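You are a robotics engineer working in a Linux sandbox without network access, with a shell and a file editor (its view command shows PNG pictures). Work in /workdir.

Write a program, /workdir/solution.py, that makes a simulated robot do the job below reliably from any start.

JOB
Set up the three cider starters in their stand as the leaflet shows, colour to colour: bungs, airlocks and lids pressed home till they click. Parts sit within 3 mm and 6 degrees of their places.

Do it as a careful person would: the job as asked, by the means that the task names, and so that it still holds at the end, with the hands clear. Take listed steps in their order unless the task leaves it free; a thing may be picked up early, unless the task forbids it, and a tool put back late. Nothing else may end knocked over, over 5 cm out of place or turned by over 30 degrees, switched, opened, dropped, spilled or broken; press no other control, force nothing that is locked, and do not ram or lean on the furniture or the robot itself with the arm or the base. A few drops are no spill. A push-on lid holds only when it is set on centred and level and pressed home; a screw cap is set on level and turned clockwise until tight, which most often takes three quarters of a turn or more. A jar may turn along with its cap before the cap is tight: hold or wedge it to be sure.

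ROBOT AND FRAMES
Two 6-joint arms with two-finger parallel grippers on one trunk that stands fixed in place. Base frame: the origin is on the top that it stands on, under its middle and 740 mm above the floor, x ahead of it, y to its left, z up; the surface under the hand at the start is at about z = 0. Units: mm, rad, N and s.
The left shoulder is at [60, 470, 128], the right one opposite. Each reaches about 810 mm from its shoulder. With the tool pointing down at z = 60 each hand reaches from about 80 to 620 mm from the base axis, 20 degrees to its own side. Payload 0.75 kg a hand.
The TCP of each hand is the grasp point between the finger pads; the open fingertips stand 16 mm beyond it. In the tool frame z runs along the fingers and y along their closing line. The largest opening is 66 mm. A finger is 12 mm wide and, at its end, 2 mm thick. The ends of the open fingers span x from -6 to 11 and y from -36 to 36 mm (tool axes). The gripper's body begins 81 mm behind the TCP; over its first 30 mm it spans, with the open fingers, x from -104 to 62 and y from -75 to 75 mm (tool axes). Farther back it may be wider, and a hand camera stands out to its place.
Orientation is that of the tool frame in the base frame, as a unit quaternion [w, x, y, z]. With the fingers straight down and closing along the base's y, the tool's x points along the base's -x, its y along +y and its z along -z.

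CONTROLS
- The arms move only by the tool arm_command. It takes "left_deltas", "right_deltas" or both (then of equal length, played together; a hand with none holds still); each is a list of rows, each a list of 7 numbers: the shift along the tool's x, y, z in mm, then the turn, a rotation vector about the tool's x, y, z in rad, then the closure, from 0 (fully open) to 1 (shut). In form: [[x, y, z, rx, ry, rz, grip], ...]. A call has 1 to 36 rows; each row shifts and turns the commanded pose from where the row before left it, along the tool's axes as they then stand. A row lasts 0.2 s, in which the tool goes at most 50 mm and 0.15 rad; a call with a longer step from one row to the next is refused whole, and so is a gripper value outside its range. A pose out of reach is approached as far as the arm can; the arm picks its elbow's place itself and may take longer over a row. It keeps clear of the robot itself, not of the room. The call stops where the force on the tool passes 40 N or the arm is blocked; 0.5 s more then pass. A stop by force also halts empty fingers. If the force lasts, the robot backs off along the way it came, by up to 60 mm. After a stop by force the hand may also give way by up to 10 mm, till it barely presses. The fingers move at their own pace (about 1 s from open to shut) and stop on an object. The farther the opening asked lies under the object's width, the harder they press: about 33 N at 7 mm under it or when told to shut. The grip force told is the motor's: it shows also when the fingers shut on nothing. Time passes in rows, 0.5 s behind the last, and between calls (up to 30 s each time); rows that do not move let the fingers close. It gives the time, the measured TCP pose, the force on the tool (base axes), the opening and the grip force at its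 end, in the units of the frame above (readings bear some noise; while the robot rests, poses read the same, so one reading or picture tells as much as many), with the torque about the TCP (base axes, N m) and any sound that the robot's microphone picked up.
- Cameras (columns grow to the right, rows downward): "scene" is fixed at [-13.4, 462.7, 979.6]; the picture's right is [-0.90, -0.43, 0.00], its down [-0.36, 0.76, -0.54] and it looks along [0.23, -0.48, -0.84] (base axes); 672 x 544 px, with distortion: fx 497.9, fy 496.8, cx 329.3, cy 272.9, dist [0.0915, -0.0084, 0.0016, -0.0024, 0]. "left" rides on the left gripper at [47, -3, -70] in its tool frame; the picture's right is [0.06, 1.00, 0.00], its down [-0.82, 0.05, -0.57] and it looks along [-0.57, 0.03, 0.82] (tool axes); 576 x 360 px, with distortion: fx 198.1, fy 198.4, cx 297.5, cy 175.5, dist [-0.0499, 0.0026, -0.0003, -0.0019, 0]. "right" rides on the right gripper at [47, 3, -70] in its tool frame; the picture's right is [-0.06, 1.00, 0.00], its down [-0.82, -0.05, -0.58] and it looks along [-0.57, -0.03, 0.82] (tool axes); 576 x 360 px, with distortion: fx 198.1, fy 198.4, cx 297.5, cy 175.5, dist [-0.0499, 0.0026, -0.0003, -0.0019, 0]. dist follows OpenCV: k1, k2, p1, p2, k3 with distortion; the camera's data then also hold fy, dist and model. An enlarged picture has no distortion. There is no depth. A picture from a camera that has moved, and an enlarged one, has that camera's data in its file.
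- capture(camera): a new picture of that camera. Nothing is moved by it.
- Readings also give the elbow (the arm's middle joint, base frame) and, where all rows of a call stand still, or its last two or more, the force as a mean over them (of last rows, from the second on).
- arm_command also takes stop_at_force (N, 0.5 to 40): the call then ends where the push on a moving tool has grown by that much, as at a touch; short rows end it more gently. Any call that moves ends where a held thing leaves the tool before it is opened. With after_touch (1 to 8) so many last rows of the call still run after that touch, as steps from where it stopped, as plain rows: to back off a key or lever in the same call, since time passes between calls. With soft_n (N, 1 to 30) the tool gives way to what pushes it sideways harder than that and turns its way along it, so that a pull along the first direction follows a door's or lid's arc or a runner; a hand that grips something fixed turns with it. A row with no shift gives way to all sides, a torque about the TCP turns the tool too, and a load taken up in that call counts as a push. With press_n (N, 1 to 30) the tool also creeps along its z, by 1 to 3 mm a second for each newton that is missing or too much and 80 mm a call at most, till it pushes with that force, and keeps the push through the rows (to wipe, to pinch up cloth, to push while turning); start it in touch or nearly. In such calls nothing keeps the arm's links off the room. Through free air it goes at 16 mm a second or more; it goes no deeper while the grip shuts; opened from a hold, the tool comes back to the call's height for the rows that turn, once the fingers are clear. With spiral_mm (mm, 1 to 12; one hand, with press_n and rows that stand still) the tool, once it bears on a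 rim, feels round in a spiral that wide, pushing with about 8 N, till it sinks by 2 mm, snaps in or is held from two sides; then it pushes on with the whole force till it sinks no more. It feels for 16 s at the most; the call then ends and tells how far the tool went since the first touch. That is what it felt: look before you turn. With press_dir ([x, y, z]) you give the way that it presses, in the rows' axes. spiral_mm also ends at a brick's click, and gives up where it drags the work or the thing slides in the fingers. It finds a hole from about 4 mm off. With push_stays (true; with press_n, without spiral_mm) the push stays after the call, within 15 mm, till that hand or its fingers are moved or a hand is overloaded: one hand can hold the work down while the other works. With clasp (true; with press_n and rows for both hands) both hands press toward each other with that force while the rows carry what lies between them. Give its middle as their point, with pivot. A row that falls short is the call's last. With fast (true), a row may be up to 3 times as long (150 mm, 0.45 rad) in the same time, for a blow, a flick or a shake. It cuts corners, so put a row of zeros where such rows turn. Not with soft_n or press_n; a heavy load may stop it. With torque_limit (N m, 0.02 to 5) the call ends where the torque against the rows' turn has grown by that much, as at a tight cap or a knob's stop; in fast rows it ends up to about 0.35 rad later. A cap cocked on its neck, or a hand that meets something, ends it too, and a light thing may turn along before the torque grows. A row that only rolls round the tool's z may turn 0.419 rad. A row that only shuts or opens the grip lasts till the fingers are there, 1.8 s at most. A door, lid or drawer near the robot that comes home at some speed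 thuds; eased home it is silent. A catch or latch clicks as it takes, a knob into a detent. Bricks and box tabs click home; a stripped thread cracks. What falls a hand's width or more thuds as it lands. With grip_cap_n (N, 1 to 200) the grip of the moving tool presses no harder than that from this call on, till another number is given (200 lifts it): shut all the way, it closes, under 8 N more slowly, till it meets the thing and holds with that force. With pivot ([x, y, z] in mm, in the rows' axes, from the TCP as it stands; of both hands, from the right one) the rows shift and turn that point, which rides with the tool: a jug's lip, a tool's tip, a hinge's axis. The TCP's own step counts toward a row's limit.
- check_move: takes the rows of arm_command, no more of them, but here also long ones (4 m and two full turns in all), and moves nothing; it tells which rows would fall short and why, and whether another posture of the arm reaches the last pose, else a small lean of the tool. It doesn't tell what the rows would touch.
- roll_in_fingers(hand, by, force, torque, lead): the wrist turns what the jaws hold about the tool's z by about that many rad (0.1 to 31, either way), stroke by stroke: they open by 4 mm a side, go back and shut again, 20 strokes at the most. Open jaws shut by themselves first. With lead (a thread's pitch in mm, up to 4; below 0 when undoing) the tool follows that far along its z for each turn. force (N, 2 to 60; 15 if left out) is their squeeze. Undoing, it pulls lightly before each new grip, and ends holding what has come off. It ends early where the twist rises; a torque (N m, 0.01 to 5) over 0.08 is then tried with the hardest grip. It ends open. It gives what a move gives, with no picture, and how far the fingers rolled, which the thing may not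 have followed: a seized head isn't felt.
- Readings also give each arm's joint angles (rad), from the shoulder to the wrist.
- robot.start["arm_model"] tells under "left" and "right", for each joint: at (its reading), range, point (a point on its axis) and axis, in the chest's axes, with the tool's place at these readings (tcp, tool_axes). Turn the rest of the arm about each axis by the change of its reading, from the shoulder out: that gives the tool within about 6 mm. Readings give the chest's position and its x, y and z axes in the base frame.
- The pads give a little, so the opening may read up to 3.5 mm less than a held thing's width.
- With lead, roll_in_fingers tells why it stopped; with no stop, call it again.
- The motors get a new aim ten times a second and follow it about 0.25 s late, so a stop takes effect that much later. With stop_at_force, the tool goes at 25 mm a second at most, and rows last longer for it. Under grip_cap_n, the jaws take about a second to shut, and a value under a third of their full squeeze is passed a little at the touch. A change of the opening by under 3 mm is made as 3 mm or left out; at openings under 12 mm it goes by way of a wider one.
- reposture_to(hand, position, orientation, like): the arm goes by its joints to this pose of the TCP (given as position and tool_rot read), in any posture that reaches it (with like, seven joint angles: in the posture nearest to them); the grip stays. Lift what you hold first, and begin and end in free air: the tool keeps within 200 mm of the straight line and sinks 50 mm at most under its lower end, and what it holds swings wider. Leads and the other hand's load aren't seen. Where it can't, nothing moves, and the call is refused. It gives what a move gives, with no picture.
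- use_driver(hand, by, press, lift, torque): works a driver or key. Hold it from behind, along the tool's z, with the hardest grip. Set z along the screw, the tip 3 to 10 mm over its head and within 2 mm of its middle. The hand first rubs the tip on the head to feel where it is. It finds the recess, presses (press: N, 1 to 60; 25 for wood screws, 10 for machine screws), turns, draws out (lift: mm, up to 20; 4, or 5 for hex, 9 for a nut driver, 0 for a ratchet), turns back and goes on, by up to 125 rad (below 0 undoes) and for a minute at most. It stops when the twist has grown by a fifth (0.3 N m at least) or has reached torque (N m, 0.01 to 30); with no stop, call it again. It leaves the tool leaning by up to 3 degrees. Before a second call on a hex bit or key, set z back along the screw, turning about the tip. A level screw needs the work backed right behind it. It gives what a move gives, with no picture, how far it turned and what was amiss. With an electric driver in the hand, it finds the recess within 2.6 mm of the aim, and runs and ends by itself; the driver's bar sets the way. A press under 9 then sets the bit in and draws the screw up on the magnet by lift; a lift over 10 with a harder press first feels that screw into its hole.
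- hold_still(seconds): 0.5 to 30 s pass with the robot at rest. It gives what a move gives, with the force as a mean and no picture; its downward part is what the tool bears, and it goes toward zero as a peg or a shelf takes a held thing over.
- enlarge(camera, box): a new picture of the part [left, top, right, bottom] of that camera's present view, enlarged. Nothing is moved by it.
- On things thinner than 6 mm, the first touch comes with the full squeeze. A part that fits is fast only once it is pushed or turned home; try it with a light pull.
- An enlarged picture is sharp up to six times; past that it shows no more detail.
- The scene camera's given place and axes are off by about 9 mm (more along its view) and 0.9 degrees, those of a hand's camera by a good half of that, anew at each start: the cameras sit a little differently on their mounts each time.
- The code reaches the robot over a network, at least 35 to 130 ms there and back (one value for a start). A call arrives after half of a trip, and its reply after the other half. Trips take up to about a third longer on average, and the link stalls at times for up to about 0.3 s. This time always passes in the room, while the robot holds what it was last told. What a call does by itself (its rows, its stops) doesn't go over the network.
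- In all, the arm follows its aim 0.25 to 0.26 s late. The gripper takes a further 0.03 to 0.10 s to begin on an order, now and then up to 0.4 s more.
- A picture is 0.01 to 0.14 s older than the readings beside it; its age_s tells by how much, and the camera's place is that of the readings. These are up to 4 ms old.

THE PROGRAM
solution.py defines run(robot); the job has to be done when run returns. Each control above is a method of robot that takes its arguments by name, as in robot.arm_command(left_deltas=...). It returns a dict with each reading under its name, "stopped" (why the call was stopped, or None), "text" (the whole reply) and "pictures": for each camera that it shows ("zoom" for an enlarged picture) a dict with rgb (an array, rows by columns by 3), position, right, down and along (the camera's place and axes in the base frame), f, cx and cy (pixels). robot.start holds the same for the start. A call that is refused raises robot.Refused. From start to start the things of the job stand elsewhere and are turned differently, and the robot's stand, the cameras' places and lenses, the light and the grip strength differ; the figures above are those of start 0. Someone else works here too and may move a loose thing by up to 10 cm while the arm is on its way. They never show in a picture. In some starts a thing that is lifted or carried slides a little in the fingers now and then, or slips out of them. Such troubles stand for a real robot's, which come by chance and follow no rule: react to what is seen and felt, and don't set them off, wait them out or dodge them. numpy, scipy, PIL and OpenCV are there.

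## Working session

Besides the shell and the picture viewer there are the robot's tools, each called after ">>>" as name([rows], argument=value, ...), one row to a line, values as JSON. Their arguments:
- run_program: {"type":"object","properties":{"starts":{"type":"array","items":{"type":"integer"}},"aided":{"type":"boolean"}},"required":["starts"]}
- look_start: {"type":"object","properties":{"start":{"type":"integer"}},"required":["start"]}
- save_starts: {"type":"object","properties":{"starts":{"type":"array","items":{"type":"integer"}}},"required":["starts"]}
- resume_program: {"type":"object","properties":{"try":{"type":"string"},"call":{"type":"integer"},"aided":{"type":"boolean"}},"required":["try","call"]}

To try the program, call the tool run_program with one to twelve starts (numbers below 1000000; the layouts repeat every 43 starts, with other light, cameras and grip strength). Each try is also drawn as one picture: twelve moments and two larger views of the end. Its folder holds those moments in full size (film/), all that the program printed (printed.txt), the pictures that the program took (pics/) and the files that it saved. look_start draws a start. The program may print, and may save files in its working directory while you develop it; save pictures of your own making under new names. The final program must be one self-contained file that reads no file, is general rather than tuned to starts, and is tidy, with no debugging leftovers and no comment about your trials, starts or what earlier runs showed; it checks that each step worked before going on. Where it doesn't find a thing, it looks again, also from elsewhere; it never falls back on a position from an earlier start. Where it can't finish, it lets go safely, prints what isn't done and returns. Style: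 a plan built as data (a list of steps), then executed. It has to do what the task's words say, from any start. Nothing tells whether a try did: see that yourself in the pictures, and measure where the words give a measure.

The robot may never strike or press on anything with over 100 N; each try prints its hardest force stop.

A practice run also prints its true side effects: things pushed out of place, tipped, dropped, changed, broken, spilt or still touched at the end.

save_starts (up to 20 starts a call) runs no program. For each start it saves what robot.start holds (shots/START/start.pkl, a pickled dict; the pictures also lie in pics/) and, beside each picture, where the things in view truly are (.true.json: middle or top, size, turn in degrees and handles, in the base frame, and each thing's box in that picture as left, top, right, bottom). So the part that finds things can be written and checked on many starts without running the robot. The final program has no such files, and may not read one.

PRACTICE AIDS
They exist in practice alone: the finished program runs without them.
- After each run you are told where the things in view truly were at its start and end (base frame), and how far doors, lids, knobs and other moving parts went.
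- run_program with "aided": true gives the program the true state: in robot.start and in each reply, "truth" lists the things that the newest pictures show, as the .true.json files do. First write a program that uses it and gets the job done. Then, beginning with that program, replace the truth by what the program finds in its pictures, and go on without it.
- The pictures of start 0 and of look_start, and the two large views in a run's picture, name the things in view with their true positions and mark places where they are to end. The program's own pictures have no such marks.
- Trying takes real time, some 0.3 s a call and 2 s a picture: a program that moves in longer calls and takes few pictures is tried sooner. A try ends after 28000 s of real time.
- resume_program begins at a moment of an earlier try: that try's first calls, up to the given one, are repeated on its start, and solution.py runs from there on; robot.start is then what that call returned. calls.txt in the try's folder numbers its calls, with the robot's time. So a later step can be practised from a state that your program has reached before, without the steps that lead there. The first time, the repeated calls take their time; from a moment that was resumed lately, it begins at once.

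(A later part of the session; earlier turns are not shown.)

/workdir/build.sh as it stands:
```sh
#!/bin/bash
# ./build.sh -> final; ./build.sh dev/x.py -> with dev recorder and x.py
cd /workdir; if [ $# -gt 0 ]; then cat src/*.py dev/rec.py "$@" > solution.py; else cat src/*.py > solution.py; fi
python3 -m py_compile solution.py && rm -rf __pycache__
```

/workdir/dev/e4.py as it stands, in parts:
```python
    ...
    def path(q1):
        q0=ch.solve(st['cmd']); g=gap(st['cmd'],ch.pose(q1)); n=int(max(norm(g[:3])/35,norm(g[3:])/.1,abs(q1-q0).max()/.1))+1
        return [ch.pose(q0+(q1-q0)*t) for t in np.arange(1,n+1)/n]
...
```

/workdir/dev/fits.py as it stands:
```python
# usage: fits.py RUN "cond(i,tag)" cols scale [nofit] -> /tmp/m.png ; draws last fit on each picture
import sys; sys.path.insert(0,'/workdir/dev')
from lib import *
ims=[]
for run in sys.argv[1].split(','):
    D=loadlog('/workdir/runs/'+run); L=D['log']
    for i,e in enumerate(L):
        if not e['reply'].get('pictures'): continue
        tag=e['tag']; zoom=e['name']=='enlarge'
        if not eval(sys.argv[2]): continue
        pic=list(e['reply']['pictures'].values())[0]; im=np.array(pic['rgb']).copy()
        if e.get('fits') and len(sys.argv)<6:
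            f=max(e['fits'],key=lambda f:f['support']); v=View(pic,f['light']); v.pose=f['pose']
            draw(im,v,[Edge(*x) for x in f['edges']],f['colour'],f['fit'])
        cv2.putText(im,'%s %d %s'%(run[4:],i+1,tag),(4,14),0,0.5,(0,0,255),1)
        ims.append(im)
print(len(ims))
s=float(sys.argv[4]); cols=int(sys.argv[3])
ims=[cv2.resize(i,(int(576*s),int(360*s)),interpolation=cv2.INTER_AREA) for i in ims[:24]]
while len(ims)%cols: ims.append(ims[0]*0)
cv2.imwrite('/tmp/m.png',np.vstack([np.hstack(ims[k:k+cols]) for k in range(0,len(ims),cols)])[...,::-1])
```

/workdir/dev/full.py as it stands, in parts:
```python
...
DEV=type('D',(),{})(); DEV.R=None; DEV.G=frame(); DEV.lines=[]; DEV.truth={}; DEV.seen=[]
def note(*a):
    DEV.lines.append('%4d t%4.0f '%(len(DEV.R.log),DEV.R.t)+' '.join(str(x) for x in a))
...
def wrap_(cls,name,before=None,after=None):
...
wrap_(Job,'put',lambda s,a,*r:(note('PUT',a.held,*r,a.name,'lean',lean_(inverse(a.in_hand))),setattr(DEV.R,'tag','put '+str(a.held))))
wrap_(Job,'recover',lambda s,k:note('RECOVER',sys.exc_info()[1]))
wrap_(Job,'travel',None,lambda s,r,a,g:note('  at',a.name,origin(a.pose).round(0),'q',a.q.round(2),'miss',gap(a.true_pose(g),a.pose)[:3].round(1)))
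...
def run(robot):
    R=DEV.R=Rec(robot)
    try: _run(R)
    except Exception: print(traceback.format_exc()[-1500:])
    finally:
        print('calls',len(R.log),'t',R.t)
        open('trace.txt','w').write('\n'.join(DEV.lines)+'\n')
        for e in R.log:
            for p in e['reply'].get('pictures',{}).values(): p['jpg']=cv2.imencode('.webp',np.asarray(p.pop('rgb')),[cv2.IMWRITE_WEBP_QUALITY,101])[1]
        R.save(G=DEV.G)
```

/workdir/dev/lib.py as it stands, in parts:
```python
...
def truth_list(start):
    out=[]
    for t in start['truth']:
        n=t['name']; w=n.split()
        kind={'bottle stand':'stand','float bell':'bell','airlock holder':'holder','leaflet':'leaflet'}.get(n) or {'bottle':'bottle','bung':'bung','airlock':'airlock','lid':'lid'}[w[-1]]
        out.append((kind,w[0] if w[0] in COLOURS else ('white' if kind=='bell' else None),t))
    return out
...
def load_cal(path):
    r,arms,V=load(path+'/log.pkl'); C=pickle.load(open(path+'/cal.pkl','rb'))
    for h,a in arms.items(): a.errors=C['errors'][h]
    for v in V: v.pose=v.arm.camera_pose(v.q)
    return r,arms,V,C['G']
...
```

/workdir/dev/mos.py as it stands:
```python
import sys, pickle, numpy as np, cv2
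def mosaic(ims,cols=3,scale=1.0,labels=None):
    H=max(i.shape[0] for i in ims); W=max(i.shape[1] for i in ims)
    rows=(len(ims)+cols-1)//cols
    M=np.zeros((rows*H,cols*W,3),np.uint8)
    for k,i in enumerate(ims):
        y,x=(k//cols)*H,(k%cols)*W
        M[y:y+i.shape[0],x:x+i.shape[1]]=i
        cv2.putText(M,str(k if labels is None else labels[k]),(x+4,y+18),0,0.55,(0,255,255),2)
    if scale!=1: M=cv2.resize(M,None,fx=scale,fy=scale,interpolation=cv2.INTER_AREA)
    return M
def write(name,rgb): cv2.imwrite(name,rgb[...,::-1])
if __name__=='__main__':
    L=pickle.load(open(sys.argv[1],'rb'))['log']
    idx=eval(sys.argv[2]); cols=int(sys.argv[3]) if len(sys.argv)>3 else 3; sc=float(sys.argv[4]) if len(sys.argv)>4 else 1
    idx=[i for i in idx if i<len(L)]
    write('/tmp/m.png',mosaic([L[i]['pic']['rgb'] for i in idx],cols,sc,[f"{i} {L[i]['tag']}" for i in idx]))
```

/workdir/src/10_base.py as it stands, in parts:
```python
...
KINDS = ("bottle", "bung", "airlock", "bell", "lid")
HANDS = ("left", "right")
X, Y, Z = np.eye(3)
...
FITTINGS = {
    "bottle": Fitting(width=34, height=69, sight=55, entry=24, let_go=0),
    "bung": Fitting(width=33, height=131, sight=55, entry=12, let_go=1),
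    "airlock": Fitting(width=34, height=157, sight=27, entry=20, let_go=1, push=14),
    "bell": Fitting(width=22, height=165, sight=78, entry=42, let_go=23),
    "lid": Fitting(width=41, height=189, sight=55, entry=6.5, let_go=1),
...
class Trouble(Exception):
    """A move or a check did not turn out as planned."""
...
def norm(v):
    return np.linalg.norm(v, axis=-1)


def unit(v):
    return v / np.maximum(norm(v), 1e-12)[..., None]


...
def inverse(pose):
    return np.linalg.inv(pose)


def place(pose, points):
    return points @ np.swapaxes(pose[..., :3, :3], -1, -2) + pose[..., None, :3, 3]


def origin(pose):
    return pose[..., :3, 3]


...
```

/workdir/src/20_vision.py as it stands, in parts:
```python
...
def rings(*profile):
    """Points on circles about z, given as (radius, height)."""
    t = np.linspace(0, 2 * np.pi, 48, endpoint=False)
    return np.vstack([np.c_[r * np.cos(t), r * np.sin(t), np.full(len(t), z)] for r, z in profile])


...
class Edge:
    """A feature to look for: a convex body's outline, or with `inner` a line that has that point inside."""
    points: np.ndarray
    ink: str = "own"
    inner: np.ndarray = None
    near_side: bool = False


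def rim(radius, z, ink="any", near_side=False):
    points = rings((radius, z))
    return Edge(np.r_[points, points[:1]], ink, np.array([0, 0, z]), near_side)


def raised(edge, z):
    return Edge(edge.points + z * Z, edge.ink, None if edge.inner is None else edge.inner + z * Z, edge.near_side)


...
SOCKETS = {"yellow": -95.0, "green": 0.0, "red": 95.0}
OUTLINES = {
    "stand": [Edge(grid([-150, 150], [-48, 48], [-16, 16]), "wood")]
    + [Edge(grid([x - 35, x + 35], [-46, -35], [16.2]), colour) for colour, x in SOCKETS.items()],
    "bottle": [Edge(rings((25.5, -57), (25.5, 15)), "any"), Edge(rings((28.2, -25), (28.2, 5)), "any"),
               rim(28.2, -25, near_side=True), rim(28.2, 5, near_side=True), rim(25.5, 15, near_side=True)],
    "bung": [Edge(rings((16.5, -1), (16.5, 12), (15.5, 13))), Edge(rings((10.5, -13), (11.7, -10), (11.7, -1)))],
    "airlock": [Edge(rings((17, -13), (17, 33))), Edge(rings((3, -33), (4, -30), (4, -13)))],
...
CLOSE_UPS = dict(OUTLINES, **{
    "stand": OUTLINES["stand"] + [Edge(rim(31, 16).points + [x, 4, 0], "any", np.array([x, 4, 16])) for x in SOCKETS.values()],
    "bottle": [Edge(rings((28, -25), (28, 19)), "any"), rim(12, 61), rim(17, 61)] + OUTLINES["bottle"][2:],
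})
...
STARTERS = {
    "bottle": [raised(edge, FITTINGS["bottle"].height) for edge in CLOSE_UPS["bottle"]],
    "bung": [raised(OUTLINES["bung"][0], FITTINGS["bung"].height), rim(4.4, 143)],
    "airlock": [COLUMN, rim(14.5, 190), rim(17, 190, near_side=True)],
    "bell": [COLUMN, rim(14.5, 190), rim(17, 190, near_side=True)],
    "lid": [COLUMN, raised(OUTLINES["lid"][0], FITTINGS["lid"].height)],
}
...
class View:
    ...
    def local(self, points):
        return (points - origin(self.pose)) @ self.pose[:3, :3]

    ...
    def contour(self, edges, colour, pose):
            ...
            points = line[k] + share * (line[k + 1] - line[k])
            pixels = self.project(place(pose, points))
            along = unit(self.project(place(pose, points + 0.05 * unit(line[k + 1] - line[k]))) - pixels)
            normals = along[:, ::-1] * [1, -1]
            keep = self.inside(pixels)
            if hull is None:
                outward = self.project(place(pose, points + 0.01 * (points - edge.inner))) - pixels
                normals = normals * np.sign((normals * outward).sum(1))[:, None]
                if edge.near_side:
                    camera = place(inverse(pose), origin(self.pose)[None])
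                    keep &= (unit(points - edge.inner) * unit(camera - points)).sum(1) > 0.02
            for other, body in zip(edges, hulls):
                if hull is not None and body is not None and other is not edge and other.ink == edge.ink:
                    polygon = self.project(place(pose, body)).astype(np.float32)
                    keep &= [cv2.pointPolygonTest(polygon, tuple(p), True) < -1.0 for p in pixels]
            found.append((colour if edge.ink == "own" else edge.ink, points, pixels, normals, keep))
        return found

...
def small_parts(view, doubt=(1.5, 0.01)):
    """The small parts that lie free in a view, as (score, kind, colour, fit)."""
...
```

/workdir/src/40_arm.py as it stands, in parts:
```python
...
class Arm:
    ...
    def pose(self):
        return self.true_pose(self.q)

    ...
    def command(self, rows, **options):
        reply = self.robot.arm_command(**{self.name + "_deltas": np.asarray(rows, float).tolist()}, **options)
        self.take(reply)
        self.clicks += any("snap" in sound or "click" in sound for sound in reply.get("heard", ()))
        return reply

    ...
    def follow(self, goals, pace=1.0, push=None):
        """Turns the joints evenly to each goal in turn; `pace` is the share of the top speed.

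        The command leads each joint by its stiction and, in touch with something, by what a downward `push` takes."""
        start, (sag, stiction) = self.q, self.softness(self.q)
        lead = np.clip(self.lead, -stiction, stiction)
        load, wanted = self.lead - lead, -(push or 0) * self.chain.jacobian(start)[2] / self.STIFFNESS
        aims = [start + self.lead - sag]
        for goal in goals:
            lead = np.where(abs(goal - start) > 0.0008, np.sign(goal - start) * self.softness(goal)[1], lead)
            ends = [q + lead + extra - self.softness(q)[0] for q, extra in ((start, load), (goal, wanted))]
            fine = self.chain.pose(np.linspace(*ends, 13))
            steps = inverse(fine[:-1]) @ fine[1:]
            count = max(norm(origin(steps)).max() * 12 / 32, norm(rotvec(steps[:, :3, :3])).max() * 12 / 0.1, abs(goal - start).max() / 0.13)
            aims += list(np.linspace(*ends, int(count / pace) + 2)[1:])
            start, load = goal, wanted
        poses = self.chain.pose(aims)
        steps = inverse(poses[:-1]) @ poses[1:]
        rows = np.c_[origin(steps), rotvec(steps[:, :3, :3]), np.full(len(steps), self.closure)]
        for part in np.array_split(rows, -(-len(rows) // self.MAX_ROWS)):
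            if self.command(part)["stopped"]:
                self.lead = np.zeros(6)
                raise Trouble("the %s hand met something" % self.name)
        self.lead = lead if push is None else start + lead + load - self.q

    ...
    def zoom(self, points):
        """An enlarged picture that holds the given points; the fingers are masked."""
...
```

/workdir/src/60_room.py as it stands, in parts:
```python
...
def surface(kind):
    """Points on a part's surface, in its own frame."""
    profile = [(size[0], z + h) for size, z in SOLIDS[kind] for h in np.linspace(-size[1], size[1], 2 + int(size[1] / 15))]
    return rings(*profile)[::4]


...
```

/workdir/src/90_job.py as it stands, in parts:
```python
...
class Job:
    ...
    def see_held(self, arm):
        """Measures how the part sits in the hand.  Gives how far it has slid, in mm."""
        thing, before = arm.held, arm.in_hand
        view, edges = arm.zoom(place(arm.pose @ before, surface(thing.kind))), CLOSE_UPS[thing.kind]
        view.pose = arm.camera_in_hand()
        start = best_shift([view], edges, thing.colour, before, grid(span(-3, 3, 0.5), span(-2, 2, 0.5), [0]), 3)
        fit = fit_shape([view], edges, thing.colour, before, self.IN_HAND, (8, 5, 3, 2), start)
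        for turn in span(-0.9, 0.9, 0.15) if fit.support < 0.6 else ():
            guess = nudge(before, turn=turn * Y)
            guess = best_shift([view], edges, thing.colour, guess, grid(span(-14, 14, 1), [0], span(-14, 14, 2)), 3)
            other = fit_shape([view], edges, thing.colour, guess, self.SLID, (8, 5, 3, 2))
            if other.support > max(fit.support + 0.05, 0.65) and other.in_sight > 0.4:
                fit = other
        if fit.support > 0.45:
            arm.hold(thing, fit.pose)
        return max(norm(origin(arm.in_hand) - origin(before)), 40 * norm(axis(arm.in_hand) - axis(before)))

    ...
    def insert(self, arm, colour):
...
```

```bash
cd /workdir
python3 - <<'EOF'
import re
def sub(path,a,b,n=1):
    s=open(path).read(); assert s.count(a)>=1,(path,a); open(path,'w').write(s.replace(a,b) if n==0 else s.replace(a,b,n))
v='src/20_vision.py'
sub(v,'''    near_side: bool = False


def rim(radius, z, ink="any", near_side=False):
    points = rings((radius, z))
    return Edge(np.r_[points, points[:1]], ink, np.array([0, 0, z]), near_side)


def raised(edge, z):
    return Edge(edge.points + z * Z, edge.ink, None if edge.inner is None else edge.inner + z * Z, edge.near_side)
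''','''    seen_from: str = None      # "side", "above" or "below", if the body hides the line from elsewhere

    def moved(self, shift=0, scale=1):
        return Edge(self.points * scale + shift, self.ink, None if self.inner is None else self.inner * scale + shift, self.seen_from)


def rim(radius, z, seen_from=None):
    points = rings((radius, z))
    return Edge(np.r_[points, points[:1]], "any", np.array([0, 0, z]), seen_from)
''')
sub(v,'near_side=True','"side"',0)
sub(v,'''raised(edge, FITTINGS["bottle"].height)''','''edge.moved(FITTINGS["bottle"].height * Z)''')
sub(v,'''[raised(OUTLINES["bung"][0], FITTINGS["bung"].height), rim(4.4, 143)]''','''[OUTLINES["bung"][0].moved(FITTINGS["bung"].height * Z), rim(4.4, 143)]''')
sub(v,'''raised(OUTLINES["lid"][0], FITTINGS["lid"].height)''','''OUTLINES["lid"][0].moved(FITTINGS["lid"].height * Z)''')
sub(v,'''[Edge(rim(31, 16).points + [x, 4, 0], "any", np.array([x, 4, 16])) for x in SOCKETS.values()]''','''[rim(31, 16).moved([x, 4, 0]) for x in SOCKETS.values()]''')
sub(v,'''Edge(rings((10.5, -13), (11.7, -10), (11.7, -1)))],''','''Edge(rings((10.5, -13), (11.7, -10), (11.7, -1))),
             rim(4.4, 12, "above")],''')
sub(v,'''                if edge.near_side:
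                    camera = place(inverse(pose), origin(self.pose)[None])
                    keep &= (unit(points - edge.inner) * unit(camera - points)).sum(1) > 0.02
''','''                if edge.seen_from:
                    sight = unit(place(inverse(pose), origin(self.pose)[None]) - points)
                    keep &= {"side": (unit(points - edge.inner) * sight).sum(1) > 0.02,
                             "above": sight[:, 2] > 0.45, "below": sight[:, 2] < -0.45}[edge.seen_from]
''')
a='src/40_arm.py'
sub(a,'''any("snap" in sound or "click" in sound for sound in reply.get("heard", ()))''','''any(sound in str(reply.get("heard")) for sound in ("snap", "click"))''')
sub(a,'''            if self.command(part)["stopped"]:
                self.lead = np.zeros(6)
                raise Trouble("the %s hand met something" % self.name)''','''            stop = self.command(part)["stopped"]
            if stop:
                self.lead = np.zeros(6)
                raise Trouble(stop.split(";")[0])''')
j='src/90_job.py'
sub(j,'''        view, edges = arm.zoom(place(arm.pose @ before, surface(thing.kind))), CLOSE_UPS[thing.kind]
''','''        squash = min((arm.opening + 1) / FITTINGS[thing.kind].width, 1) if thing.kind in SOFT else 1
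        edges = [edge.moved(scale=[1, squash, 1]) for edge in CLOSE_UPS[thing.kind]]
        view = arm.zoom(place(arm.pose @ before, surface(thing.kind)))
''')
sub('src/10_base.py','HANDS = (','SOFT = ("bung", "lid")\nHANDS = (')
sub('dev/full.py','e.near_side','e.seen_from')
EOF
cat dev/t6.py; cat dev/t5.py
```

```text
exec(open('/workdir/dev/lib.py').read())
R=Replay('runs/018_start5'); R.log=R.log[:70]; w=World(R)
keep={}
f0=w.find_parts
w.find_parts=lambda v,x:(keep.update(v=v),f0(v,x))[1]
w.first_survey(); V=keep['v']; ims=[];lab=[]
for i,v in enumerate(V):
    for blob,mid in blobs(v,'green'):
        p=v.ground(mid,10)
        if min(norm(p[:2]-[234,-38]),norm(p[:2]-[529,469]))<40:
            out=[]
            for kind in('bung','lid'):
                g=nudge(rest_poses(kind)[0],v.ground(mid,RESTS[kind][0][1])*[1,1,0]); f=fit_shape([v],OUTLINES[kind],'green',g,[10,10,1.5,.01,.01,.3],(4,3,2))
                out.append('%s ov %.2f sup %.2f z %.0f'%(kind,overlap(v,blob,kind,f.pose),f.support,f.pose[2,3]))
            print(i,p.round(),'range %.0f'%norm(v.local(p)),out)
            x,y=np.clip(mid.astype(int),30,v.size-30); ims.append(cv2.resize(v.rgb[y-30:y+30,x-30:x+30],None,fx=4,fy=4)); lab.append(str(i))
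write('/tmp/m.png',mosaic(ims,6,1,lab))
__name__='x'
exec(open('/workdir/dev/simplan.py').read())
ims=[]
for st,c in ((5,'red'),(7,'yellow'),(3,'yellow')):
    job,w=world_of(st)
    for t in w.parts:
        if t.kind in('bottle','bung'): t.starter=t.colour; t.pose=w.seat(t.kind,t.colour)
    t=[p for p in w.parts if (p.kind,p.colour)==('airlock',c)][0]
    print(st,origin(t.pose),axis(t.pose),None if w.leaflet.pose is None else origin(w.leaflet.pose))
    g=GRIPS['airlock']
    for a in w.arms:
        H=t.pose@g.hands()
        for k,l in enumerate(g.leans):
            for j in range(24):
                if abs(H[k,j,2,1])<.3 and H[k,j,2,2]<0:
                    q=a.joints(H[k,j]); u=a.joints(nudge(H[k,j],HOVER*Z)); r=min(a.chain.room(q),a.chain.room(u))
                    if r>0:
                        P,rad=arm_balls(a,q,50); d=sorted((round((distance(kk,pp,P)-rad).min(),1),kk) for kk,pp in w.obstacles([t]))
                        print('  ',a.name,l,j*15,'room %.2f'%r,'wrist %.2f'%q[4],d[:2])
    pts=grid(span(250,700,1),span(-250,250,1),[0]); im=np.full((len(pts),3),255,np.uint8)
    for z,col in((15,200),(60,140),(130,60),(200,0)):
        for kk,pp in w.obstacles(): im[distance(kk,pp,pts+z*Z)<0]=col
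    ims.append(im.reshape(451,501,3)[::-1,::-1])
write('/tmp/m.png',np.hstack(ims))
```

```bash
cd /workdir && export OMP_NUM_THREADS=1 OPENBLAS_NUM_THREADS=1; python3 dev/t6.py; cat > dev/t8.py <<'EOF'
# score table of small part recognition over survey logs
import sys; sys.path.insert(0,'/workdir/dev')
from lib import *
rows=[]
for st in map(int,sys.argv[1:]):
    r,arms,V,G=load_cal('runs/010_start%d'%st); T=truth_list(r.start)
    for v in V:
        for score,kind,colour,fit in small_parts(v):
            p=origin(G@fit.pose); c=[(norm(np.array(x['centre'][:2])-p[:2]),k) for k,cc,x in T if cc==colour and k!='bottle']
            d,k=min(c) if c else (999,None)
            rows.append((kind,k if d<25 else None,score,norm(v.local(origin(fit.pose))),d,np.degrees(np.arccos(np.clip(fit.pose[2,2],-1,1)))))
for key in sorted({r[:2] for r in rows},key=str):
    s=np.array([r[2:] for r in rows if r[:2]==key]); print(key,len(s),'score',np.percentile(s[:,0],[0,10,50,90,100]).round(2),'err',np.percentile(s[:,2],[50,90]).round(1),'tilts',np.unique((s[:,3]/30).round()*30,return_counts=True))
EOF
time python3 dev/t8.py 0 1 2 3 4 5 6 7 8 9 10 11
```

```text
0 [234. -34.  10.] range 510 ['bung ov 0.77 sup 0.24 z 13', 'lid ov 0.81 sup 1.00 z 5']
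0 [535. 474.  10.] range 397 ['bung ov 0.88 sup 1.00 z 13', 'lid ov 0.73 sup 0.94 z 5']
1 [535. 475.  10.] range 449 ['bung ov 0.82 sup 1.00 z 13', 'lid ov 0.71 sup 0.92 z 5']
2 [532. 477.  10.] range 435 ['bung ov 0.83 sup 1.00 z 13', 'lid ov 0.71 sup 1.00 z 5']
3 [231. -36.  10.] range 426 ['bung ov 0.86 sup 0.41 z 13', 'lid ov 0.81 sup 1.00 z 5']
4 [233. -37.  10.] range 379 ['bung ov 0.86 sup 0.67 z 13', 'lid ov 0.80 sup 1.00 z 5']
5 [235. -36.  10.] range 416 ['bung ov 0.86 sup 0.60 z 13', 'lid ov 0.81 sup 1.00 z 6']
6 [234. -36.  10.] range 428 ['bung ov 0.85 sup 0.61 z 13', 'lid ov 0.80 sup 1.00 z 6']
7 [535. 471.  10.] range 406 ['bung ov 0.91 sup 0.98 z 13', 'lid ov 0.74 sup 0.55 z 5']
8 [533. 480.  10.] range 413 ['bung ov 0.41 sup 1.00 z 13', 'lid ov 0.33 sup 0.00 z 6']
9 [234. -42.  10.] range 453 ['bung ov 0.83 sup 0.38 z 13', 'lid ov 0.85 sup 1.00 z 5']
13 [233. -39.  10.] range 352 ['bung ov 0.92 sup 0.70 z 13', 'lid ov 0.79 sup 1.00 z 5']
14 [234. -39.  10.] range 381 ['bung ov 0.88 sup 0.64 z 13', 'lid ov 0.84 sup 1.00 z 6']
15 [234. -39.  10.] range 394 ['bung ov 0.91 sup 0.47 z 13', 'lid ov 0.82 sup 1.00 z 6']
16 [232. -43.  10.] range 555 ['bung ov 0.60 sup 0.50 z 13', 'lid ov 0.71 sup 1.00 z 5']
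('airlock', 'airlock') 260 score [0.2  0.47 0.8  0.91 0.97] err [1.7 8.9] tilts (array([90.]), array([260]))
('airlock', None) 183 score [0.06 0.15 0.28 0.52 0.67] err [336.5 632. ] tilts (array([90.]), array([183]))
('bell', 'bell') 242 score [0.27 0.53 0.75 0.86 0.97] err [1.4 2.3] tilts (array([0.]), array([242]))
('bell', None) 16 score [0.05 0.08 0.17 0.26 0.35] err [193.8 396.2] tilts (array([0.]), array([16]))
('bung', 'airlock') 16 score [0.14 0.22 0.31 0.52 0.72] err [13.1 24.4] tilts (array([0.]), array([16]))
('bung', 'bung') 214 score [0.05 0.77 0.9  0.95 0.98] err [1.4 2.4] tilts (array([0.]), array([214]))
('bung', 'lid') 1 score [0.4 0.4 0.4 0.4 0.4] err [4.6 4.6] tilts (array([0.]), array([1]))
('bung', None) 40 score [0.08 0.12 0.26 0.36 0.54] err [249.3 397.4] tilts (array([0.]), array([40]))
('lid', 'airlock') 3 score [0.44 0.45 0.5  0.58 0.61] err [17.2 19.7] tilts (array([0.]), array([3]))
('lid', 'bung') 3 score [0.57 0.57 0.59 0.61 0.61] err [21.3 22.3] tilts (array([0.]), array([3]))
('lid', 'lid') 228 score [0.41 0.7  0.83 0.92 0.98] err [1.4 2.5] tilts (array([0.]), array([228]))
('lid', None) 96 score [0.11 0.21 0.38 0.57 0.71] err [261.6 560. ] tilts (array([0.]), array([96]))
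real	1m8.311s
user	1m1.558s
sys	0m2.545s
```

```bash
cd /workdir && ls runs/018_start2 | head; cat runs/018_start2/printed.txt | head -5; ls runs/018_start2/film | head -30; python3 - <<'EOF'
import re
s=open('dev/full.py').read()
s=s.replace('''wrap_(Job,'recover',lambda s,k:note('RECOVER',sys.exc_info()[1]))''','''class Abort(BaseException): pass
DEV.mishaps=0; DEV.limit=10
def _rec(s,*k):
    note('RECOVER',sys.exc_info()[1]); DEV.mishaps+=1
    if DEV.mishaps>=DEV.limit: raise Abort()
wrap_(Job,'recover',_rec)
def _time(s,*a,**k):
    if DEV.R.t>2600: raise Abort()
wrap_(Job,'travel',_time)''')
s=s.replace("except Exception: print","except Abort: print('ABORT')\n    except Exception: print")
open('dev/full.py','w').write(s)
EOF
./build.sh dev/full.py; python3 dev/simplan.py 2 | tail -3
```

```text
calls.txt
film
film.png
log.pkl
pics
printed.txt
solution.py
trace.txt
gauge [-3.5  2.7] -0.08 err [0.6 1.4 1.3 0.2 0.4 0.8 0.5 0.3 0.5 0.6 0.2 0.1 0.3 0.6 0.8 0.2]  [] walls [ 684.  772. -672.] holder [ 344. -252.] leaflet [468.  20.]
yellow bung: the left hand met something
yellow bung: the left hand met something
yellow bung: the left hand met something
yellow bung: the left hand met something
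00_0s.png
01_40s.png
02_69s.png
03_132s.png
04_187s.png
05_264s.png
06_326s.png
07_450s.png
08_616s.png
09_798s.png
10_885s.png
11_993s.png
  airlock g:R55(1,2)pl12(0)  r:R55(0,2)pl12(0)  y:R90(1,2)pl12(0)
  bell    y:L0(1,1)  g:L12(1,1)  r:L0(1,1)
  lid     y:R25(1,1)pl12(2)  g:R25(1,1)pl12(2)  r:R38(1,1)pl12(2)
```

>>> run_program(starts=[2,5,14,0,1,3], aided=true)

```text
start 2: the program ran to its end; ended at 1130 s after 929 calls; force stops 0; side effects: none; picture: runs/019_start2/film.png
truly, at the start (base frame, mm): bottle stand middle [211.0, 81.0, 16.0], turned 1.0 degrees; yellow starter bottle middle [45.0, 293.0, 61.0], turned -104.0 degrees; float bell middle [120.0, -69.0, 17.0], turned -147.0 degrees; green starter bottle middle [391.0, 194.0, 61.0], turned 73.0 degrees; float bell middle [161.0, -1.0, 17.0], turned -12.0 degrees; red starter bottle middle [312.0, 472.0, 61.0], turned 160.0 degrees; float bell middle [212.0, -89.0, 17.0], turned 137.0 degrees; yellow bung middle [290.0, 275.0, 13.0], turned -20.0 degrees; yellow airlock middle [390.0, -20.0, 17.0], turned 95.0 degrees; yellow airlock lid middle [127.0, -163.0, 6.0], turned 92.0 degrees; green bung middle [270.0, 188.0, 13.0], turned -89.0 degrees; green airlock middle [268.0, -128.0, 17.0], turned 82.0 degrees; green airlock lid middle [507.0, -258.0, 6.0], turned 23.0 degrees; red bung middle [401.0, 280.0, 13.0], turned -21.0 degrees; red airlock middle [171.0, -275.0, 17.0], turned 63.0 degrees; red airlock lid middle [255.0, -362.0, 6.0], turned -136.0 degrees
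truly, at the end (base frame, mm): bottle stand middle [211.0, 81.0, 16.0], turned 1.0 degrees; yellow starter bottle middle [115.0, 84.0, 69.0], turned -13.0 degrees; float bell middle [305.0, 88.0, 165.0], turned -114.0 degrees; green starter bottle middle [212.0, 85.0, 69.0], turned -63.0 degrees; red starter bottle middle [306.0, 86.0, 69.0], turned 147.0 degrees; float bell middle [211.0, 87.0, 165.0], turned 141.0 degrees; yellow bung middle [115.0, 84.0, 131.0], turned -59.0 degrees; yellow airlock middle [115.0, 84.0, 157.0], turned 117.0 degrees; yellow airlock lid middle [115.0, 84.0, 189.0], turned -103.0 degrees; green bung middle [212.0, 85.0, 131.0], turned -136.0 degrees; green airlock middle [212.0, 85.0, 157.0], turned -75.0 degrees; green airlock lid middle [212.0, 85.0, 189.0], turned -76.0 degrees; red bung middle [306.0, 86.0, 131.0], turned -49.0 degrees; red airlock middle [306.0, 86.0, 157.0], turned -73.0 degrees; red airlock lid middle [306.0, 86.0, 189.0], turned 23.0 degrees; airlock holder middle [340.0, -250.0, 13.0], turned -90.0 degrees
gauge [-3.8  2.6] -0.09 err [0.3 1.1 1.1 0.2 0.2 0.8 0.4 0.1 0.6 0.6 0.4 0.  0.3 0.4 0.6 0.2]  [] walls [ 684.  772. -672.] holder [ 344. -252.] leaflet [468.  28.]
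green bottle: the green bottle does not go in
green bottle: the green bottle does not go in
green bottle: the green bottle slid in the fingers
yellow airlock: the yellow airlock does not go in
yellow airlock: the yellow airlock does not go in
yellow airlock: the yellow airlock does not go in
yellow airlock: the yellow airlock does not go in
red airlock: the red airlock does not go in
Not done: []
calls 929 t 1129.8

start 5: the program ran to its end; ended at 454 s after 366 calls; force stops 0; side effects: none; picture: runs/019_start5/film.png
truly, at the start (base frame, mm): bottle stand middle [375.0, 86.0, 16.0], turned -90.0 degrees; yellow starter bottle middle [214.0, 419.0, 61.0], turned -145.0 degrees; float bell middle [514.0, -202.0, 17.0], turned 19.0 degrees; green starter bottle middle [472.0, 308.0, 61.0], turned -142.0 degrees; float bell middle [283.0, -296.0, 17.0], turned 11.0 degrees; red starter bottle middle [178.0, 143.0, 61.0], turned -163.0 degrees; float bell middle [247.0, -371.0, 17.0], turned 163.0 degrees; yellow bung middle [325.0, 401.0, 13.0], turned -43.0 degrees; yellow airlock middle [349.0, -118.0, 17.0], turned 50.0 degrees; yellow airlock lid middle [514.0, -116.0, 6.0], turned -179.0 degrees; green bung middle [526.0, 470.0, 13.0], turned -120.0 degrees; green airlock middle [344.0, -206.0, 17.0], turned -104.0 degrees; green airlock lid middle [231.0, -37.0, 6.0], turned 58.0 degrees; red bung middle [469.0, 409.0, 13.0], turned 77.0 degrees; red airlock middle [488.0, 19.0, 17.0], turned -21.0 degrees; red airlock lid middle [317.0, -449.0, 6.0], turned -131.0 degrees
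truly, at the end (base frame, mm): bottle stand middle [375.0, 86.0, 16.0], turned -90.0 degrees; yellow starter bottle middle [380.0, 182.0, 69.0], turned -56.0 degrees; float bell middle [514.0, -202.0, 17.0], turned 19.0 degrees; green starter bottle middle [378.0, 86.0, 69.0], turned 147.0 degrees; float bell middle [283.0, -296.0, 17.0], turned 11.0 degrees; red starter bottle middle [378.0, -9.0, 69.0], turned -149.0 degrees; float bell middle [247.0, -371.0, 17.0], turned 163.0 degrees; yellow bung middle [380.0, 182.0, 131.0], turned -81.0 degrees; yellow airlock middle [349.0, -118.0, 17.0], turned 50.0 degrees; yellow airlock lid middle [514.0, -116.0, 6.0], turned -179.0 degrees; green bung middle [378.0, 86.0, 131.0], turned -170.0 degrees; green airlock middle [344.0, -206.0, 17.0], turned -104.0 degrees; green airlock lid middle [231.0, -37.0, 6.0], turned 58.0 degrees; red bung middle [378.0, -9.0, 131.0], turned 168.0 degrees; red airlock middle [418.0, 482.0, 17.0], turned 90.0 degrees; red airlock lid middle [317.0, -449.0, 6.0], turned -131.0 degrees
gauge [-2.7  1.4] -0.04 err [1.3 1.  1.  1.  1.8 1.  0.8 0.6 0.3 1.3 1.1 0.7 0.6 0.3 1.8 0. ]  [] walls [ 784.  772. -672.] holder [ 444. -252.] leaflet [580. -20.]
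^^^^^^^^^^^^^^^^^^^^^^^^
  File "solution.py", line 1665, in work
    self.advance(thing, colour, direct)
    ~~~~~~~~~~~~^^^^^^^^^^^^^^^^^^^^^^^
  File "solution.py", line 1655, in advance
    self.pick(thing, colour, direct)
    ~~~~~~~~~^^^^^^^^^^^^^^^^^^^^^^^
  File "solution.py", line 1755, in g
    try: r=f(self,*a,**k)
           ~^^^^^^^^^^^^^
  File "solution.py", line 1554, in pick
    self.travel(arm, way.above)
    ~~~~~~~~~~~^^^^^^^^^^^^^^^^
  File "solution.py", line 1755, in g
    try: r=f(self,*a,**k)
           ~^^^^^^^^^^^^^
  File "solution.py", line 1755, in g
    try: r=f(self,*a,**k)
           ~^^^^^^^^^^^^^
  File "solution.py", line 1460, in travel
    arm.follow(route(self.world, arm, goal), 0.6 if arm.held else 1.0)
    ~~~~~~~~~~^^^^^^^^^^^^^^^^^^^^^^^^^^^^^^^^^^^^^^^^^^^^^^^^^^^^^^^^
  File "solution.py", line 757, in follow
    stop = self.command(part)["stopped"]
           ~~~~~~~~~~~~^^^^^^
  File "solution.py", line 1755, in g
    try: r=f(self,*a,**k)
           ~^^^^^^^^^^^^^
  File "solution.py", line 721, in command
    reply = self.robot.arm_command(**{self.name + "_deltas": np.asarray(rows, float).tolist()}, **options)
  File "solution.py", line 1707, in f
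    r=getattr(s.robot,name)(**k)
           ~~~~~~~~~~~~^^
Refused: row 3 steps farther than a row can; nothing moved

calls 365 t 454.2

start 14: the program ran to its end; ended at 948 s after 805 calls; force stops 1, the hardest at 40 N; side effects: none; picture: runs/019_start14/film.png
truly, at the start (base frame, mm): bottle stand middle [380.0, -50.0, 16.0], turned -90.0 degrees; yellow starter bottle middle [408.0, 328.0, 61.0], turned -150.0 degrees; float bell middle [517.0, -169.0, 17.0], turned 60.0 degrees; green starter bottle middle [399.0, 221.0, 61.0], turned 60.0 degrees; float bell middle [517.0, -412.0, 17.0], turned 86.0 degrees; red starter bottle middle [279.0, -79.0, 61.0], turned 4.0 degrees; float bell middle [289.0, -358.0, 17.0], turned 134.0 degrees; yellow bung middle [478.0, -74.0, 13.0], turned -39.0 degrees; yellow airlock middle [513.0, -247.0, 17.0], turned -162.0 degrees; yellow airlock lid middle [278.0, -164.0, 6.0], turned 144.0 degrees; green bung middle [142.0, 338.0, 13.0], turned -14.0 degrees; green airlock middle [200.0, -237.0, 17.0], turned 130.0 degrees; green airlock lid middle [197.0, -7.0, 6.0], turned -12.0 degrees; red bung middle [481.0, 78.0, 13.0], turned -61.0 degrees; red airlock middle [199.0, -128.0, 17.0], turned 84.0 degrees; red airlock lid middle [507.0, -318.0, 6.0], turned 102.0 degrees
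truly, at the end (base frame, mm): bottle stand middle [380.0, -50.0, 16.0], turned -90.0 degrees; yellow starter bottle middle [383.0, 46.0, 69.0], turned -164.0 degrees; float bell middle [384.0, 43.0, 165.0], turned 50.0 degrees; green starter bottle middle [383.0, -49.0, 69.0], turned 46.0 degrees; red starter bottle middle [383.0, -146.0, 69.0], turned -10.0 degrees; float bell middle [382.0, -50.0, 165.0], turned 152.0 degrees; yellow bung middle [383.0, 46.0, 131.0], turned -96.0 degrees; yellow airlock middle [383.0, 46.0, 157.0], turned -164.0 degrees; yellow airlock lid middle [383.0, 46.0, 189.0], turned 173.0 degrees; green bung middle [383.0, -49.0, 131.0], turned -147.0 degrees; green airlock middle [383.0, -49.0, 157.0], turned -167.0 degrees; green airlock lid middle [383.0, -49.0, 189.0], turned -55.0 degrees; red bung middle [383.0, -146.0, 131.0], turned 120.0 degrees; red airlock middle [383.0, -146.0, 157.0], turned -168.0 degrees; red airlock lid middle [383.0, -146.0, 189.0], turned 143.0 degrees; airlock holder middle [440.0, -350.0, 13.0], turned -90.0 degrees
gauge [-4.  -0.1] 0.3 err [1.5 0.3 0.2 0.  0.2 0.4 0.6 0.2 0.4 0.4 0.5 1.  0.1 1.  1.9 0.6]  [] walls [ 780.  568. -780.] holder [ 440. -352.] leaflet [584.   8.]
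green airlock: the green airlock does not go in
green airlock: the green airlock does not go in
red lid: stopped in row 1 (right hand): the force on the tool passed its limit at 40 N (the readings are from after the stop)
Not done: []
calls 805 t 948.4

start 0: the program ran to its end; ended at 537 s after 224 calls; force stops 2, the hardest at 40 N; side effects: starter cooker is still touched; picture: runs/019_start0/film.png
truly, at the start (base frame, mm): bottle stand middle [218.0, -155.0, 16.0], turned -159.0 degrees; yellow starter bottle middle [405.0, 260.0, 61.0], turned -155.0 degrees; float bell middle [454.0, -4.0, 17.0], turned -93.0 degrees; green starter bottle middle [469.0, 162.0, 61.0], turned -68.0 degrees; float bell middle [337.0, -383.0, 17.0], turned 102.0 degrees; red starter bottle middle [89.0, 295.0, 61.0], turned -153.0 degrees; float bell middle [258.0, -553.0, 17.0], turned -107.0 degrees; yellow bung middle [410.0, 55.0, 13.0], turned -137.0 degrees; yellow airlock middle [484.0, -462.0, 17.0], turned 35.0 degrees; yellow airlock lid middle [245.0, -493.0, 6.0], turned -7.0 degrees; green bung middle [219.0, 162.0, 13.0], turned 51.0 degrees; green airlock middle [436.0, -223.0, 17.0], turned -120.0 degrees; green airlock lid middle [260.0, -310.0, 6.0], turned 55.0 degrees; red bung middle [246.0, 93.0, 13.0], turned -117.0 degrees; red airlock middle [269.0, -421.0, 17.0], turned -20.0 degrees; red airlock lid middle [137.0, -338.0, 6.0], turned -44.0 degrees
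truly, at the end (base frame, mm): bottle stand middle [217.0, -155.0, 16.0], turned -159.0 degrees; yellow starter bottle middle [405.0, 260.0, 61.0], turned -155.0 degrees; float bell middle [454.0, -4.0, 17.0], turned -93.0 degrees; green starter bottle middle [467.0, 162.0, 114.0], turned -68.0 degrees; float bell middle [337.0, -383.0, 17.0], turned 102.0 degrees; red starter bottle middle [218.0, -158.0, 69.0], turned 61.0 degrees; float bell middle [258.0, -553.0, 17.0], turned -107.0 degrees; yellow bung middle [410.0, 55.0, 13.0], turned -137.0 degrees; yellow airlock middle [484.0, -462.0, 17.0], turned 35.0 degrees; yellow airlock lid middle [245.0, -493.0, 6.0], turned -7.0 degrees; green bung middle [219.0, 162.0, 13.0], turned 51.0 degrees; green airlock middle [436.0, -223.0, 17.0], turned -120.0 degrees; green airlock lid middle [260.0, -310.0, 6.0], turned 55.0 degrees; red bung middle [246.0, 93.0, 13.0], turned -117.0 degrees; red airlock middle [269.0, -421.0, 17.0], turned -20.0 degrees; red airlock lid middle [137.0, -338.0, 6.0], turned -44.0 degrees
gauge [-5.9 -1.7] -0.27 err [0.3 0.6 0.3 0.4 0.8 1.1 0.7 1.  0.8 1.  0.6 1.5 1.4 0.8 0.6 0.8]  [] walls [ 736.  628. -832.] holder [ 396. -396.] leaflet [544. -92.]
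red bottle: the stand is not where it was
red bottle: the stand is not where it was
red bottle: the stand is nowhere to be seen
red bottle: the red bottle does not go in
red bottle: the stand is not where it was
red bottle: the stand is not where it was
green bottle: the red bottle slid in the fingers
green bottle: no clear way for the left arm
green bottle: no clear way for the left arm
green bottle: no clear way for the left arm
ABORT
calls 224 t 537.5

start 1: the program ran to its end; ended at 813 s after 718 calls; force stops 1, the hardest at 40 N; side effects: none; picture: runs/019_start1/film.png
truly, at the start (base frame, mm): bottle stand middle [427.0, 84.0, 16.0], turned 104.0 degrees; yellow starter bottle middle [202.0, 440.0, 61.0], turned -108.0 degrees; float bell middle [193.0, -158.0, 17.0], turned -31.0 degrees; green starter bottle middle [482.0, 324.0, 61.0], turned -84.0 degrees; float bell middle [254.0, -162.0, 17.0], turned 93.0 degrees; red starter bottle middle [217.0, 177.0, 61.0], turned -77.0 degrees; float bell middle [116.0, -181.0, 17.0], turned 76.0 degrees; yellow bung middle [267.0, 265.0, 13.0], turned 164.0 degrees; yellow airlock middle [277.0, -68.0, 17.0], turned -121.0 degrees; yellow airlock lid middle [192.0, -17.0, 6.0], turned 139.0 degrees; green bung middle [218.0, 96.0, 13.0], turned 91.0 degrees; green airlock middle [189.0, -378.0, 17.0], turned -56.0 degrees; green airlock lid middle [502.0, -236.0, 6.0], turned -14.0 degrees; red bung middle [331.0, 324.0, 13.0], turned -106.0 degrees; red airlock middle [333.0, -428.0, 17.0], turned 73.0 degrees; red airlock lid middle [339.0, -183.0, 6.0], turned 134.0 degrees
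truly, at the end (base frame, mm): bottle stand middle [426.0, 84.0, 16.0], turned 104.0 degrees; yellow starter bottle middle [446.0, -9.0, 69.0], turned -19.0 degrees; float bell middle [193.0, -158.0, 17.0], turned -31.0 degrees; green starter bottle middle [422.0, 84.0, 69.0], turned -109.0 degrees; float bell middle [254.0, -162.0, 17.0], turned 93.0 degrees; red starter bottle middle [399.0, 176.0, 69.0], turned -58.0 degrees; float bell middle [116.0, -181.0, 17.0], turned 76.0 degrees; yellow bung middle [446.0, -9.0, 131.0], turned -82.0 degrees; yellow airlock middle [446.0, -9.0, 157.0], turned -116.0 degrees; yellow airlock lid middle [192.0, -17.0, 6.0], turned 139.0 degrees; green bung middle [422.0, 84.0, 131.0], turned 109.0 degrees; green airlock middle [189.0, -378.0, 17.0], turned -56.0 degrees; green airlock lid middle [502.0, -236.0, 6.0], turned -14.0 degrees; red bung middle [399.0, 176.0, 131.0], turned -117.0 degrees; red airlock middle [399.0, 176.0, 157.0], turned -133.0 degrees; red airlock lid middle [339.0, -183.0, 6.0], turned 134.0 degrees
gauge [-4.9  0.9] 0.38 err [0.5 0.4 0.6 1.  0.3 0.6 0.3 0.3 0.1 0.6 0.3 0.4 0.4 0.5 0.3 0.6]  [] walls [ 784.  772. -672.] holder [ 444. -252.] leaflet [560.  20.]
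green airlock: the fingers missed the green airlock
green airlock: the fingers missed the green airlock
green airlock: the fingers missed the green airlock
green airlock: the fingers missed the green airlock
green airlock: the fingers missed the green airlock
green airlock: the fingers missed the green airlock
red airlock: the red airlock does not click
red airlock: stopped in row 1 (left hand): the force on the tool passed its limit at 40 N (the readings are from after the stop)
red airlock: the red airlock does not click
red airlock: the red airlock does not click
ABORT
calls 718 t 813.3

start 3: the program ran to its end; ended at 1044 s after 885 calls; force stops 0; side effects: none; picture: runs/019_start3/film.png
truly, at the start (base frame, mm): bottle stand middle [383.0, 128.0, 16.0], turned -90.0 degrees; yellow starter bottle middle [512.0, 353.0, 61.0], turned -78.0 degrees; float bell middle [463.0, 57.0, 17.0], turned 143.0 degrees; green starter bottle middle [321.0, 586.0, 61.0], turned 124.0 degrees; float bell middle [615.0, -60.0, 17.0], turned -23.0 degrees; red starter bottle middle [599.0, 568.0, 61.0], turned -122.0 degrees; float bell middle [510.0, -177.0, 17.0], turned 35.0 degrees; yellow bung middle [89.0, 332.0, 13.0], turned -25.0 degrees; yellow airlock middle [500.0, -19.0, 17.0], turned 156.0 degrees; yellow airlock lid middle [209.0, 69.0, 6.0], turned 110.0 degrees; green bung middle [270.0, 179.0, 13.0], turned 88.0 degrees; green airlock middle [149.0, -77.0, 17.0], turned 48.0 degrees; green airlock lid middle [278.0, -189.0, 6.0], turned 108.0 degrees; red bung middle [363.0, 466.0, 13.0], turned 134.0 degrees; red airlock middle [183.0, -163.0, 17.0], turned 166.0 degrees; red airlock lid middle [267.0, -26.0, 6.0], turned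 102.0 degrees
truly, at the end (base frame, mm): bottle stand middle [382.0, 128.0, 16.0], turned -90.0 degrees; yellow starter bottle middle [386.0, 224.0, 69.0], turned -94.0 degrees; green starter bottle middle [386.0, 128.0, 69.0], turned 17.0 degrees; red starter bottle middle [385.0, 34.0, 69.0], turned 162.0 degrees; float bell middle [385.0, 35.0, 165.0], turned -30.0 degrees; yellow bung middle [386.0, 224.0, 131.0], turned 18.0 degrees; yellow airlock middle [386.0, 224.0, 157.0], turned 107.0 degrees; yellow airlock lid middle [386.0, 224.0, 189.0], turned 157.0 degrees; green bung middle [386.0, 128.0, 131.0], turned 109.0 degrees; green airlock middle [386.0, 128.0, 157.0], turned -138.0 degrees; green airlock lid middle [386.0, 128.0, 189.0], turned 132.0 degrees; red bung middle [385.0, 34.0, 131.0], turned 76.0 degrees; red airlock middle [385.0, 34.0, 157.0], turned -153.0 degrees; red airlock lid middle [385.0, 34.0, 189.0], turned 107.0 degrees; airlock holder middle [440.0, -150.0, 13.0], turned -90.0 degrees; leaflet middle [668.0, 223.0, 133.0], turned -91.0 degrees
gauge [-2.5  0.7] 0.12 err [1.5 1.8 3.2 0.2 0.6 1.2 1.7 1.1 1.1 2.  1.9 0.6 0.8 0.5 0.7 0.4]  [] walls [ 788.  872. -572.] holder [ 440. -152.] leaflet [580. 224.]
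green airlock: the green airlock does not go in
Not done: []
calls 885 t 1043.5
```

```bash
cd /workdir; sed -n 8,62p runs/019_start2/trace.txt | cut -c1-150
```

```text
  86 t 135 PUT green bottle green True left lean 10
  88 t 140   at left [216.  79. 184.] q [-1.2   0.09  1.62  0.    1.25  0.1 ] miss [-0.9  1.1  0.2]
  90 t 140   see_held green bottle sup 0.59/0.59 w 33.7 dG [ 0.2  0.1 -1.4] [ 0. -1. -0.] est-true [-0.4  1.3  5.2] tilt 1/1 true [211.  85. 120.]
  91 t 140   see_stand sup 0.85/0.85 est-true [ 0.1 -1.1 -0.6] tilt 0/0 true [211.  81.  16.]
  94 t 143     descend 27 miss [ 0.5 -0.5 -0.4] [ 0.  -0.2  0.1]
  95 t 144     sink 6.0 push 2 off [ 0.1  1.1 17.8] [0.2 0.1 0.2] Fz 1.4 
  96 t 145     sink 6.0 push 2 off [-0.3  1.9  8.4] [0.3 0.1 0.2] Fz 3.1 
  97 t 146     sink 6.0 push 2 off [-0.   0.3  7. ] [-0.7 -0.1  0.3] Fz 18.0 
  98 t 146     sink 6.0 push 2 off [ 0.3 -0.2  6.7] [-0.9 -0.2 -0.1] Fz 18.1 
  99 t 151     STIR 2 off [-0.9  1.3  6.3]
 100 t 152     sink 6.0 push 2 off [-0.5  0.9  6.5] [-1.3 -0.3  0.1] Fz 17.4 
 101 t 157     STIR 3.5 off [-0.4  0.7  6.5]
 102 t 158     sink 6.0 push 2 off [-0.5  0.6  6.5] [-0.7 -0.2 -0. ] Fz 16.3 
 102 t 158 RECOVER the green bottle does not go in
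 106 t 162 PUT green bottle green True left lean 10
 108 t 164   at left [218.  77. 183.] q [-1.21  0.11  1.6   0.05  1.27 -0.2 ] miss [0.3 0.4 0.8]
 110 t 164   see_held green bottle sup 0.49/0.65 w 33.7 dG [-1.2  0.5  1. ] [-0. -1.  0.] est-true [-0.6  1.4  4.8] tilt 1/1 true [213.  82. 119.]
 111 t 164   see_stand sup 0.88/0.88 est-true [ 0.   0.2 -0.8] tilt 0/0 true [211.  81.  16.]
 114 t 168     descend 27 miss [0.5 0.1 0.4] [ 0.4  0.  -0.1]
 115 t 169     sink 6.0 push 2 off [-0.6  0.1 20.2] [0.1 0.2 0.2] Fz 2.6 
 116 t 170     sink 6.0 push 2 off [-0.7  0.7 12.2] [0.1 0.3 0.2] Fz 2.1 
 117 t 170     sink 6.0 push 2 off [-0.7  0.8  5.6] [0.1 0.2 0.1] Fz 8.5 
 118 t 171     sink 5.6 push 2 off [-0.2 -0.1  5.7] [-0.6 -0.1  0.1] Fz 17.8 
 119 t 176     STIR 2 off [-0.4  0.6  5.7]
 120 t 177     sink 5.7 push 2 off [-0.4  1.   5.8] [-0.8  0.1  0.3] Fz 16.2 
 121 t 182     STIR 3.5 off [-0.9  0.5  5.6]
 122 t 183     sink 5.6 push 2 off [-0.1  0.3  5.6] [-0.9 -0.2  0.2] Fz 12.1 
 122 t 183 RECOVER the green bottle does not go in
 126 t 186 PUT green bottle green True left lean 9
 128 t 194   at left [217.  85. 186.] q [-1.26  0.22  1.43  0.16  1.54 -2.09] miss [-0.8 -1.4  3.2]
 130 t 194   see_held green bottle sup 0.59/0.59 w 33.7 dG [-1.8  0.5  3.8] [-0.  1.  0.] est-true [0.6 0.9 0.3] tilt 1/1 true [211.  84. 123.]
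 130 t 194 RECOVER the green bottle slid in the fingers
 132 t 197 PUT green bottle green True left lean 9
 135 t 212   at left [214.  84. 186.] q [-1.14  0.24  1.41 -0.11  1.58  1.97] miss [ 1.4  1.1 -0.1]
 137 t 212   see_held green bottle sup 0.60/0.60 w 33.7 dG [ 0.4 -0.1 -0.7] [-0. -0.  0.] est-true [-0.9 -0.6  1.1] tilt 0/0 true [214.  87. 123.]
 138 t 212   see_stand sup 0.89/0.89 est-true [ 0.1  0.2 -0.1] tilt 0/0 true [210.  81.  16.]
 145 t 219     descend 27 miss [ 1.2 -0.8  0.9] [ 0.3 -0.3  0.1]
 146 t 220     sink 6.0 push 2 off [ 0.9  0.2 21.7] [ 0.2 -0.3  0.2] Fz 1.8 
 147 t 221     sink 6.0 push 2 off [ 0.9 -0.9 13.7] [ 0.2 -0.1 -0.2] Fz 2.3 
 148 t 222     sink 6.0 push 2 off [0.3 0.3 5.8] [ 0.  -0.1 -0.1] Fz 1.7 
 149 t 222     sink 5.8 push 2 off [1.6 0.7 1.1] [-0.3 -0.1 -0.1] Fz 10.9 
 150 t 223     sink 1.1 push 2 off [1.6 0.7 1.1] [-0.3 -0.1 -0.1] Fz 8.1 
 155 t 228   see_starter green bottle sup 0.68/0.68 moved [ 1.1 -0.3  1.1] est-true [-0.8 -1.1  0.9] tilt 0/0 true [212.  86.  69.]
 155 t 228 PICK yellow bottle yellow True
 158 t 234   at left [ 48. 284. 181.] q [-1.65 -0.58  2.25  0.02  1.46 -0.11] miss [-0.3 -3.5  4.9]
 160 t 234   see_part yellow bottle sup 0.76/0.76 moved [ 0.3 -0.1  0.6] est-true [ 0.2 -0.4  1. ] tilt 0/0 true [ 45. 293.  61.]
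 164 t 238     descend 28 miss [ 0.8 -0.2  0.9] [ 0.2 -0.  -0. ]
 166 t 238   see_part yellow bottle sup 0.74/0.74 moved [ 0.1 -0.1 -0.2] est-true [ 0.3 -0.5  0.7] tilt 0/0 true [ 45. 293.  61.]
 169 t 241     descend 0 miss [-0.3 -0.3 -0.4] [-0.3 -0.1  0.3]
 174 t 245   see_held yellow bottle sup 0.70/0.70 w 32.6 dG [0.1 0.3 0.6] [-0. -0.  0.] est-true [-0.8 -0.2  0. ] tilt 0/0 true [ 47. 295. 113.]
 174 t 245 PUT yellow bottle yellow True left lean 0
 176 t 252   at left [120.  81. 184.] q [-1.43  0.12  1.58  0.03  1.45 -1.47] miss [-0.3 -0.6 -1.1]
 178 t 252   see_held yellow bottle sup 0.67/0.67 w 32.6 dG [-0.3 -0.   0.6] [ 0.  0. -0.] est-true [ 1.2  0.1 -0.3] tilt 0/0 true [114.  84. 123.]
 179 t 252   see_stand sup 0.93/0.93 est-true [0.4 0.5 0.2] tilt 0/0 true [210.  81.  16.]
 182 t 255     descend 27 miss [-0.5 -0.3  1.4] [-0.1 -0.1 -0.1]
```

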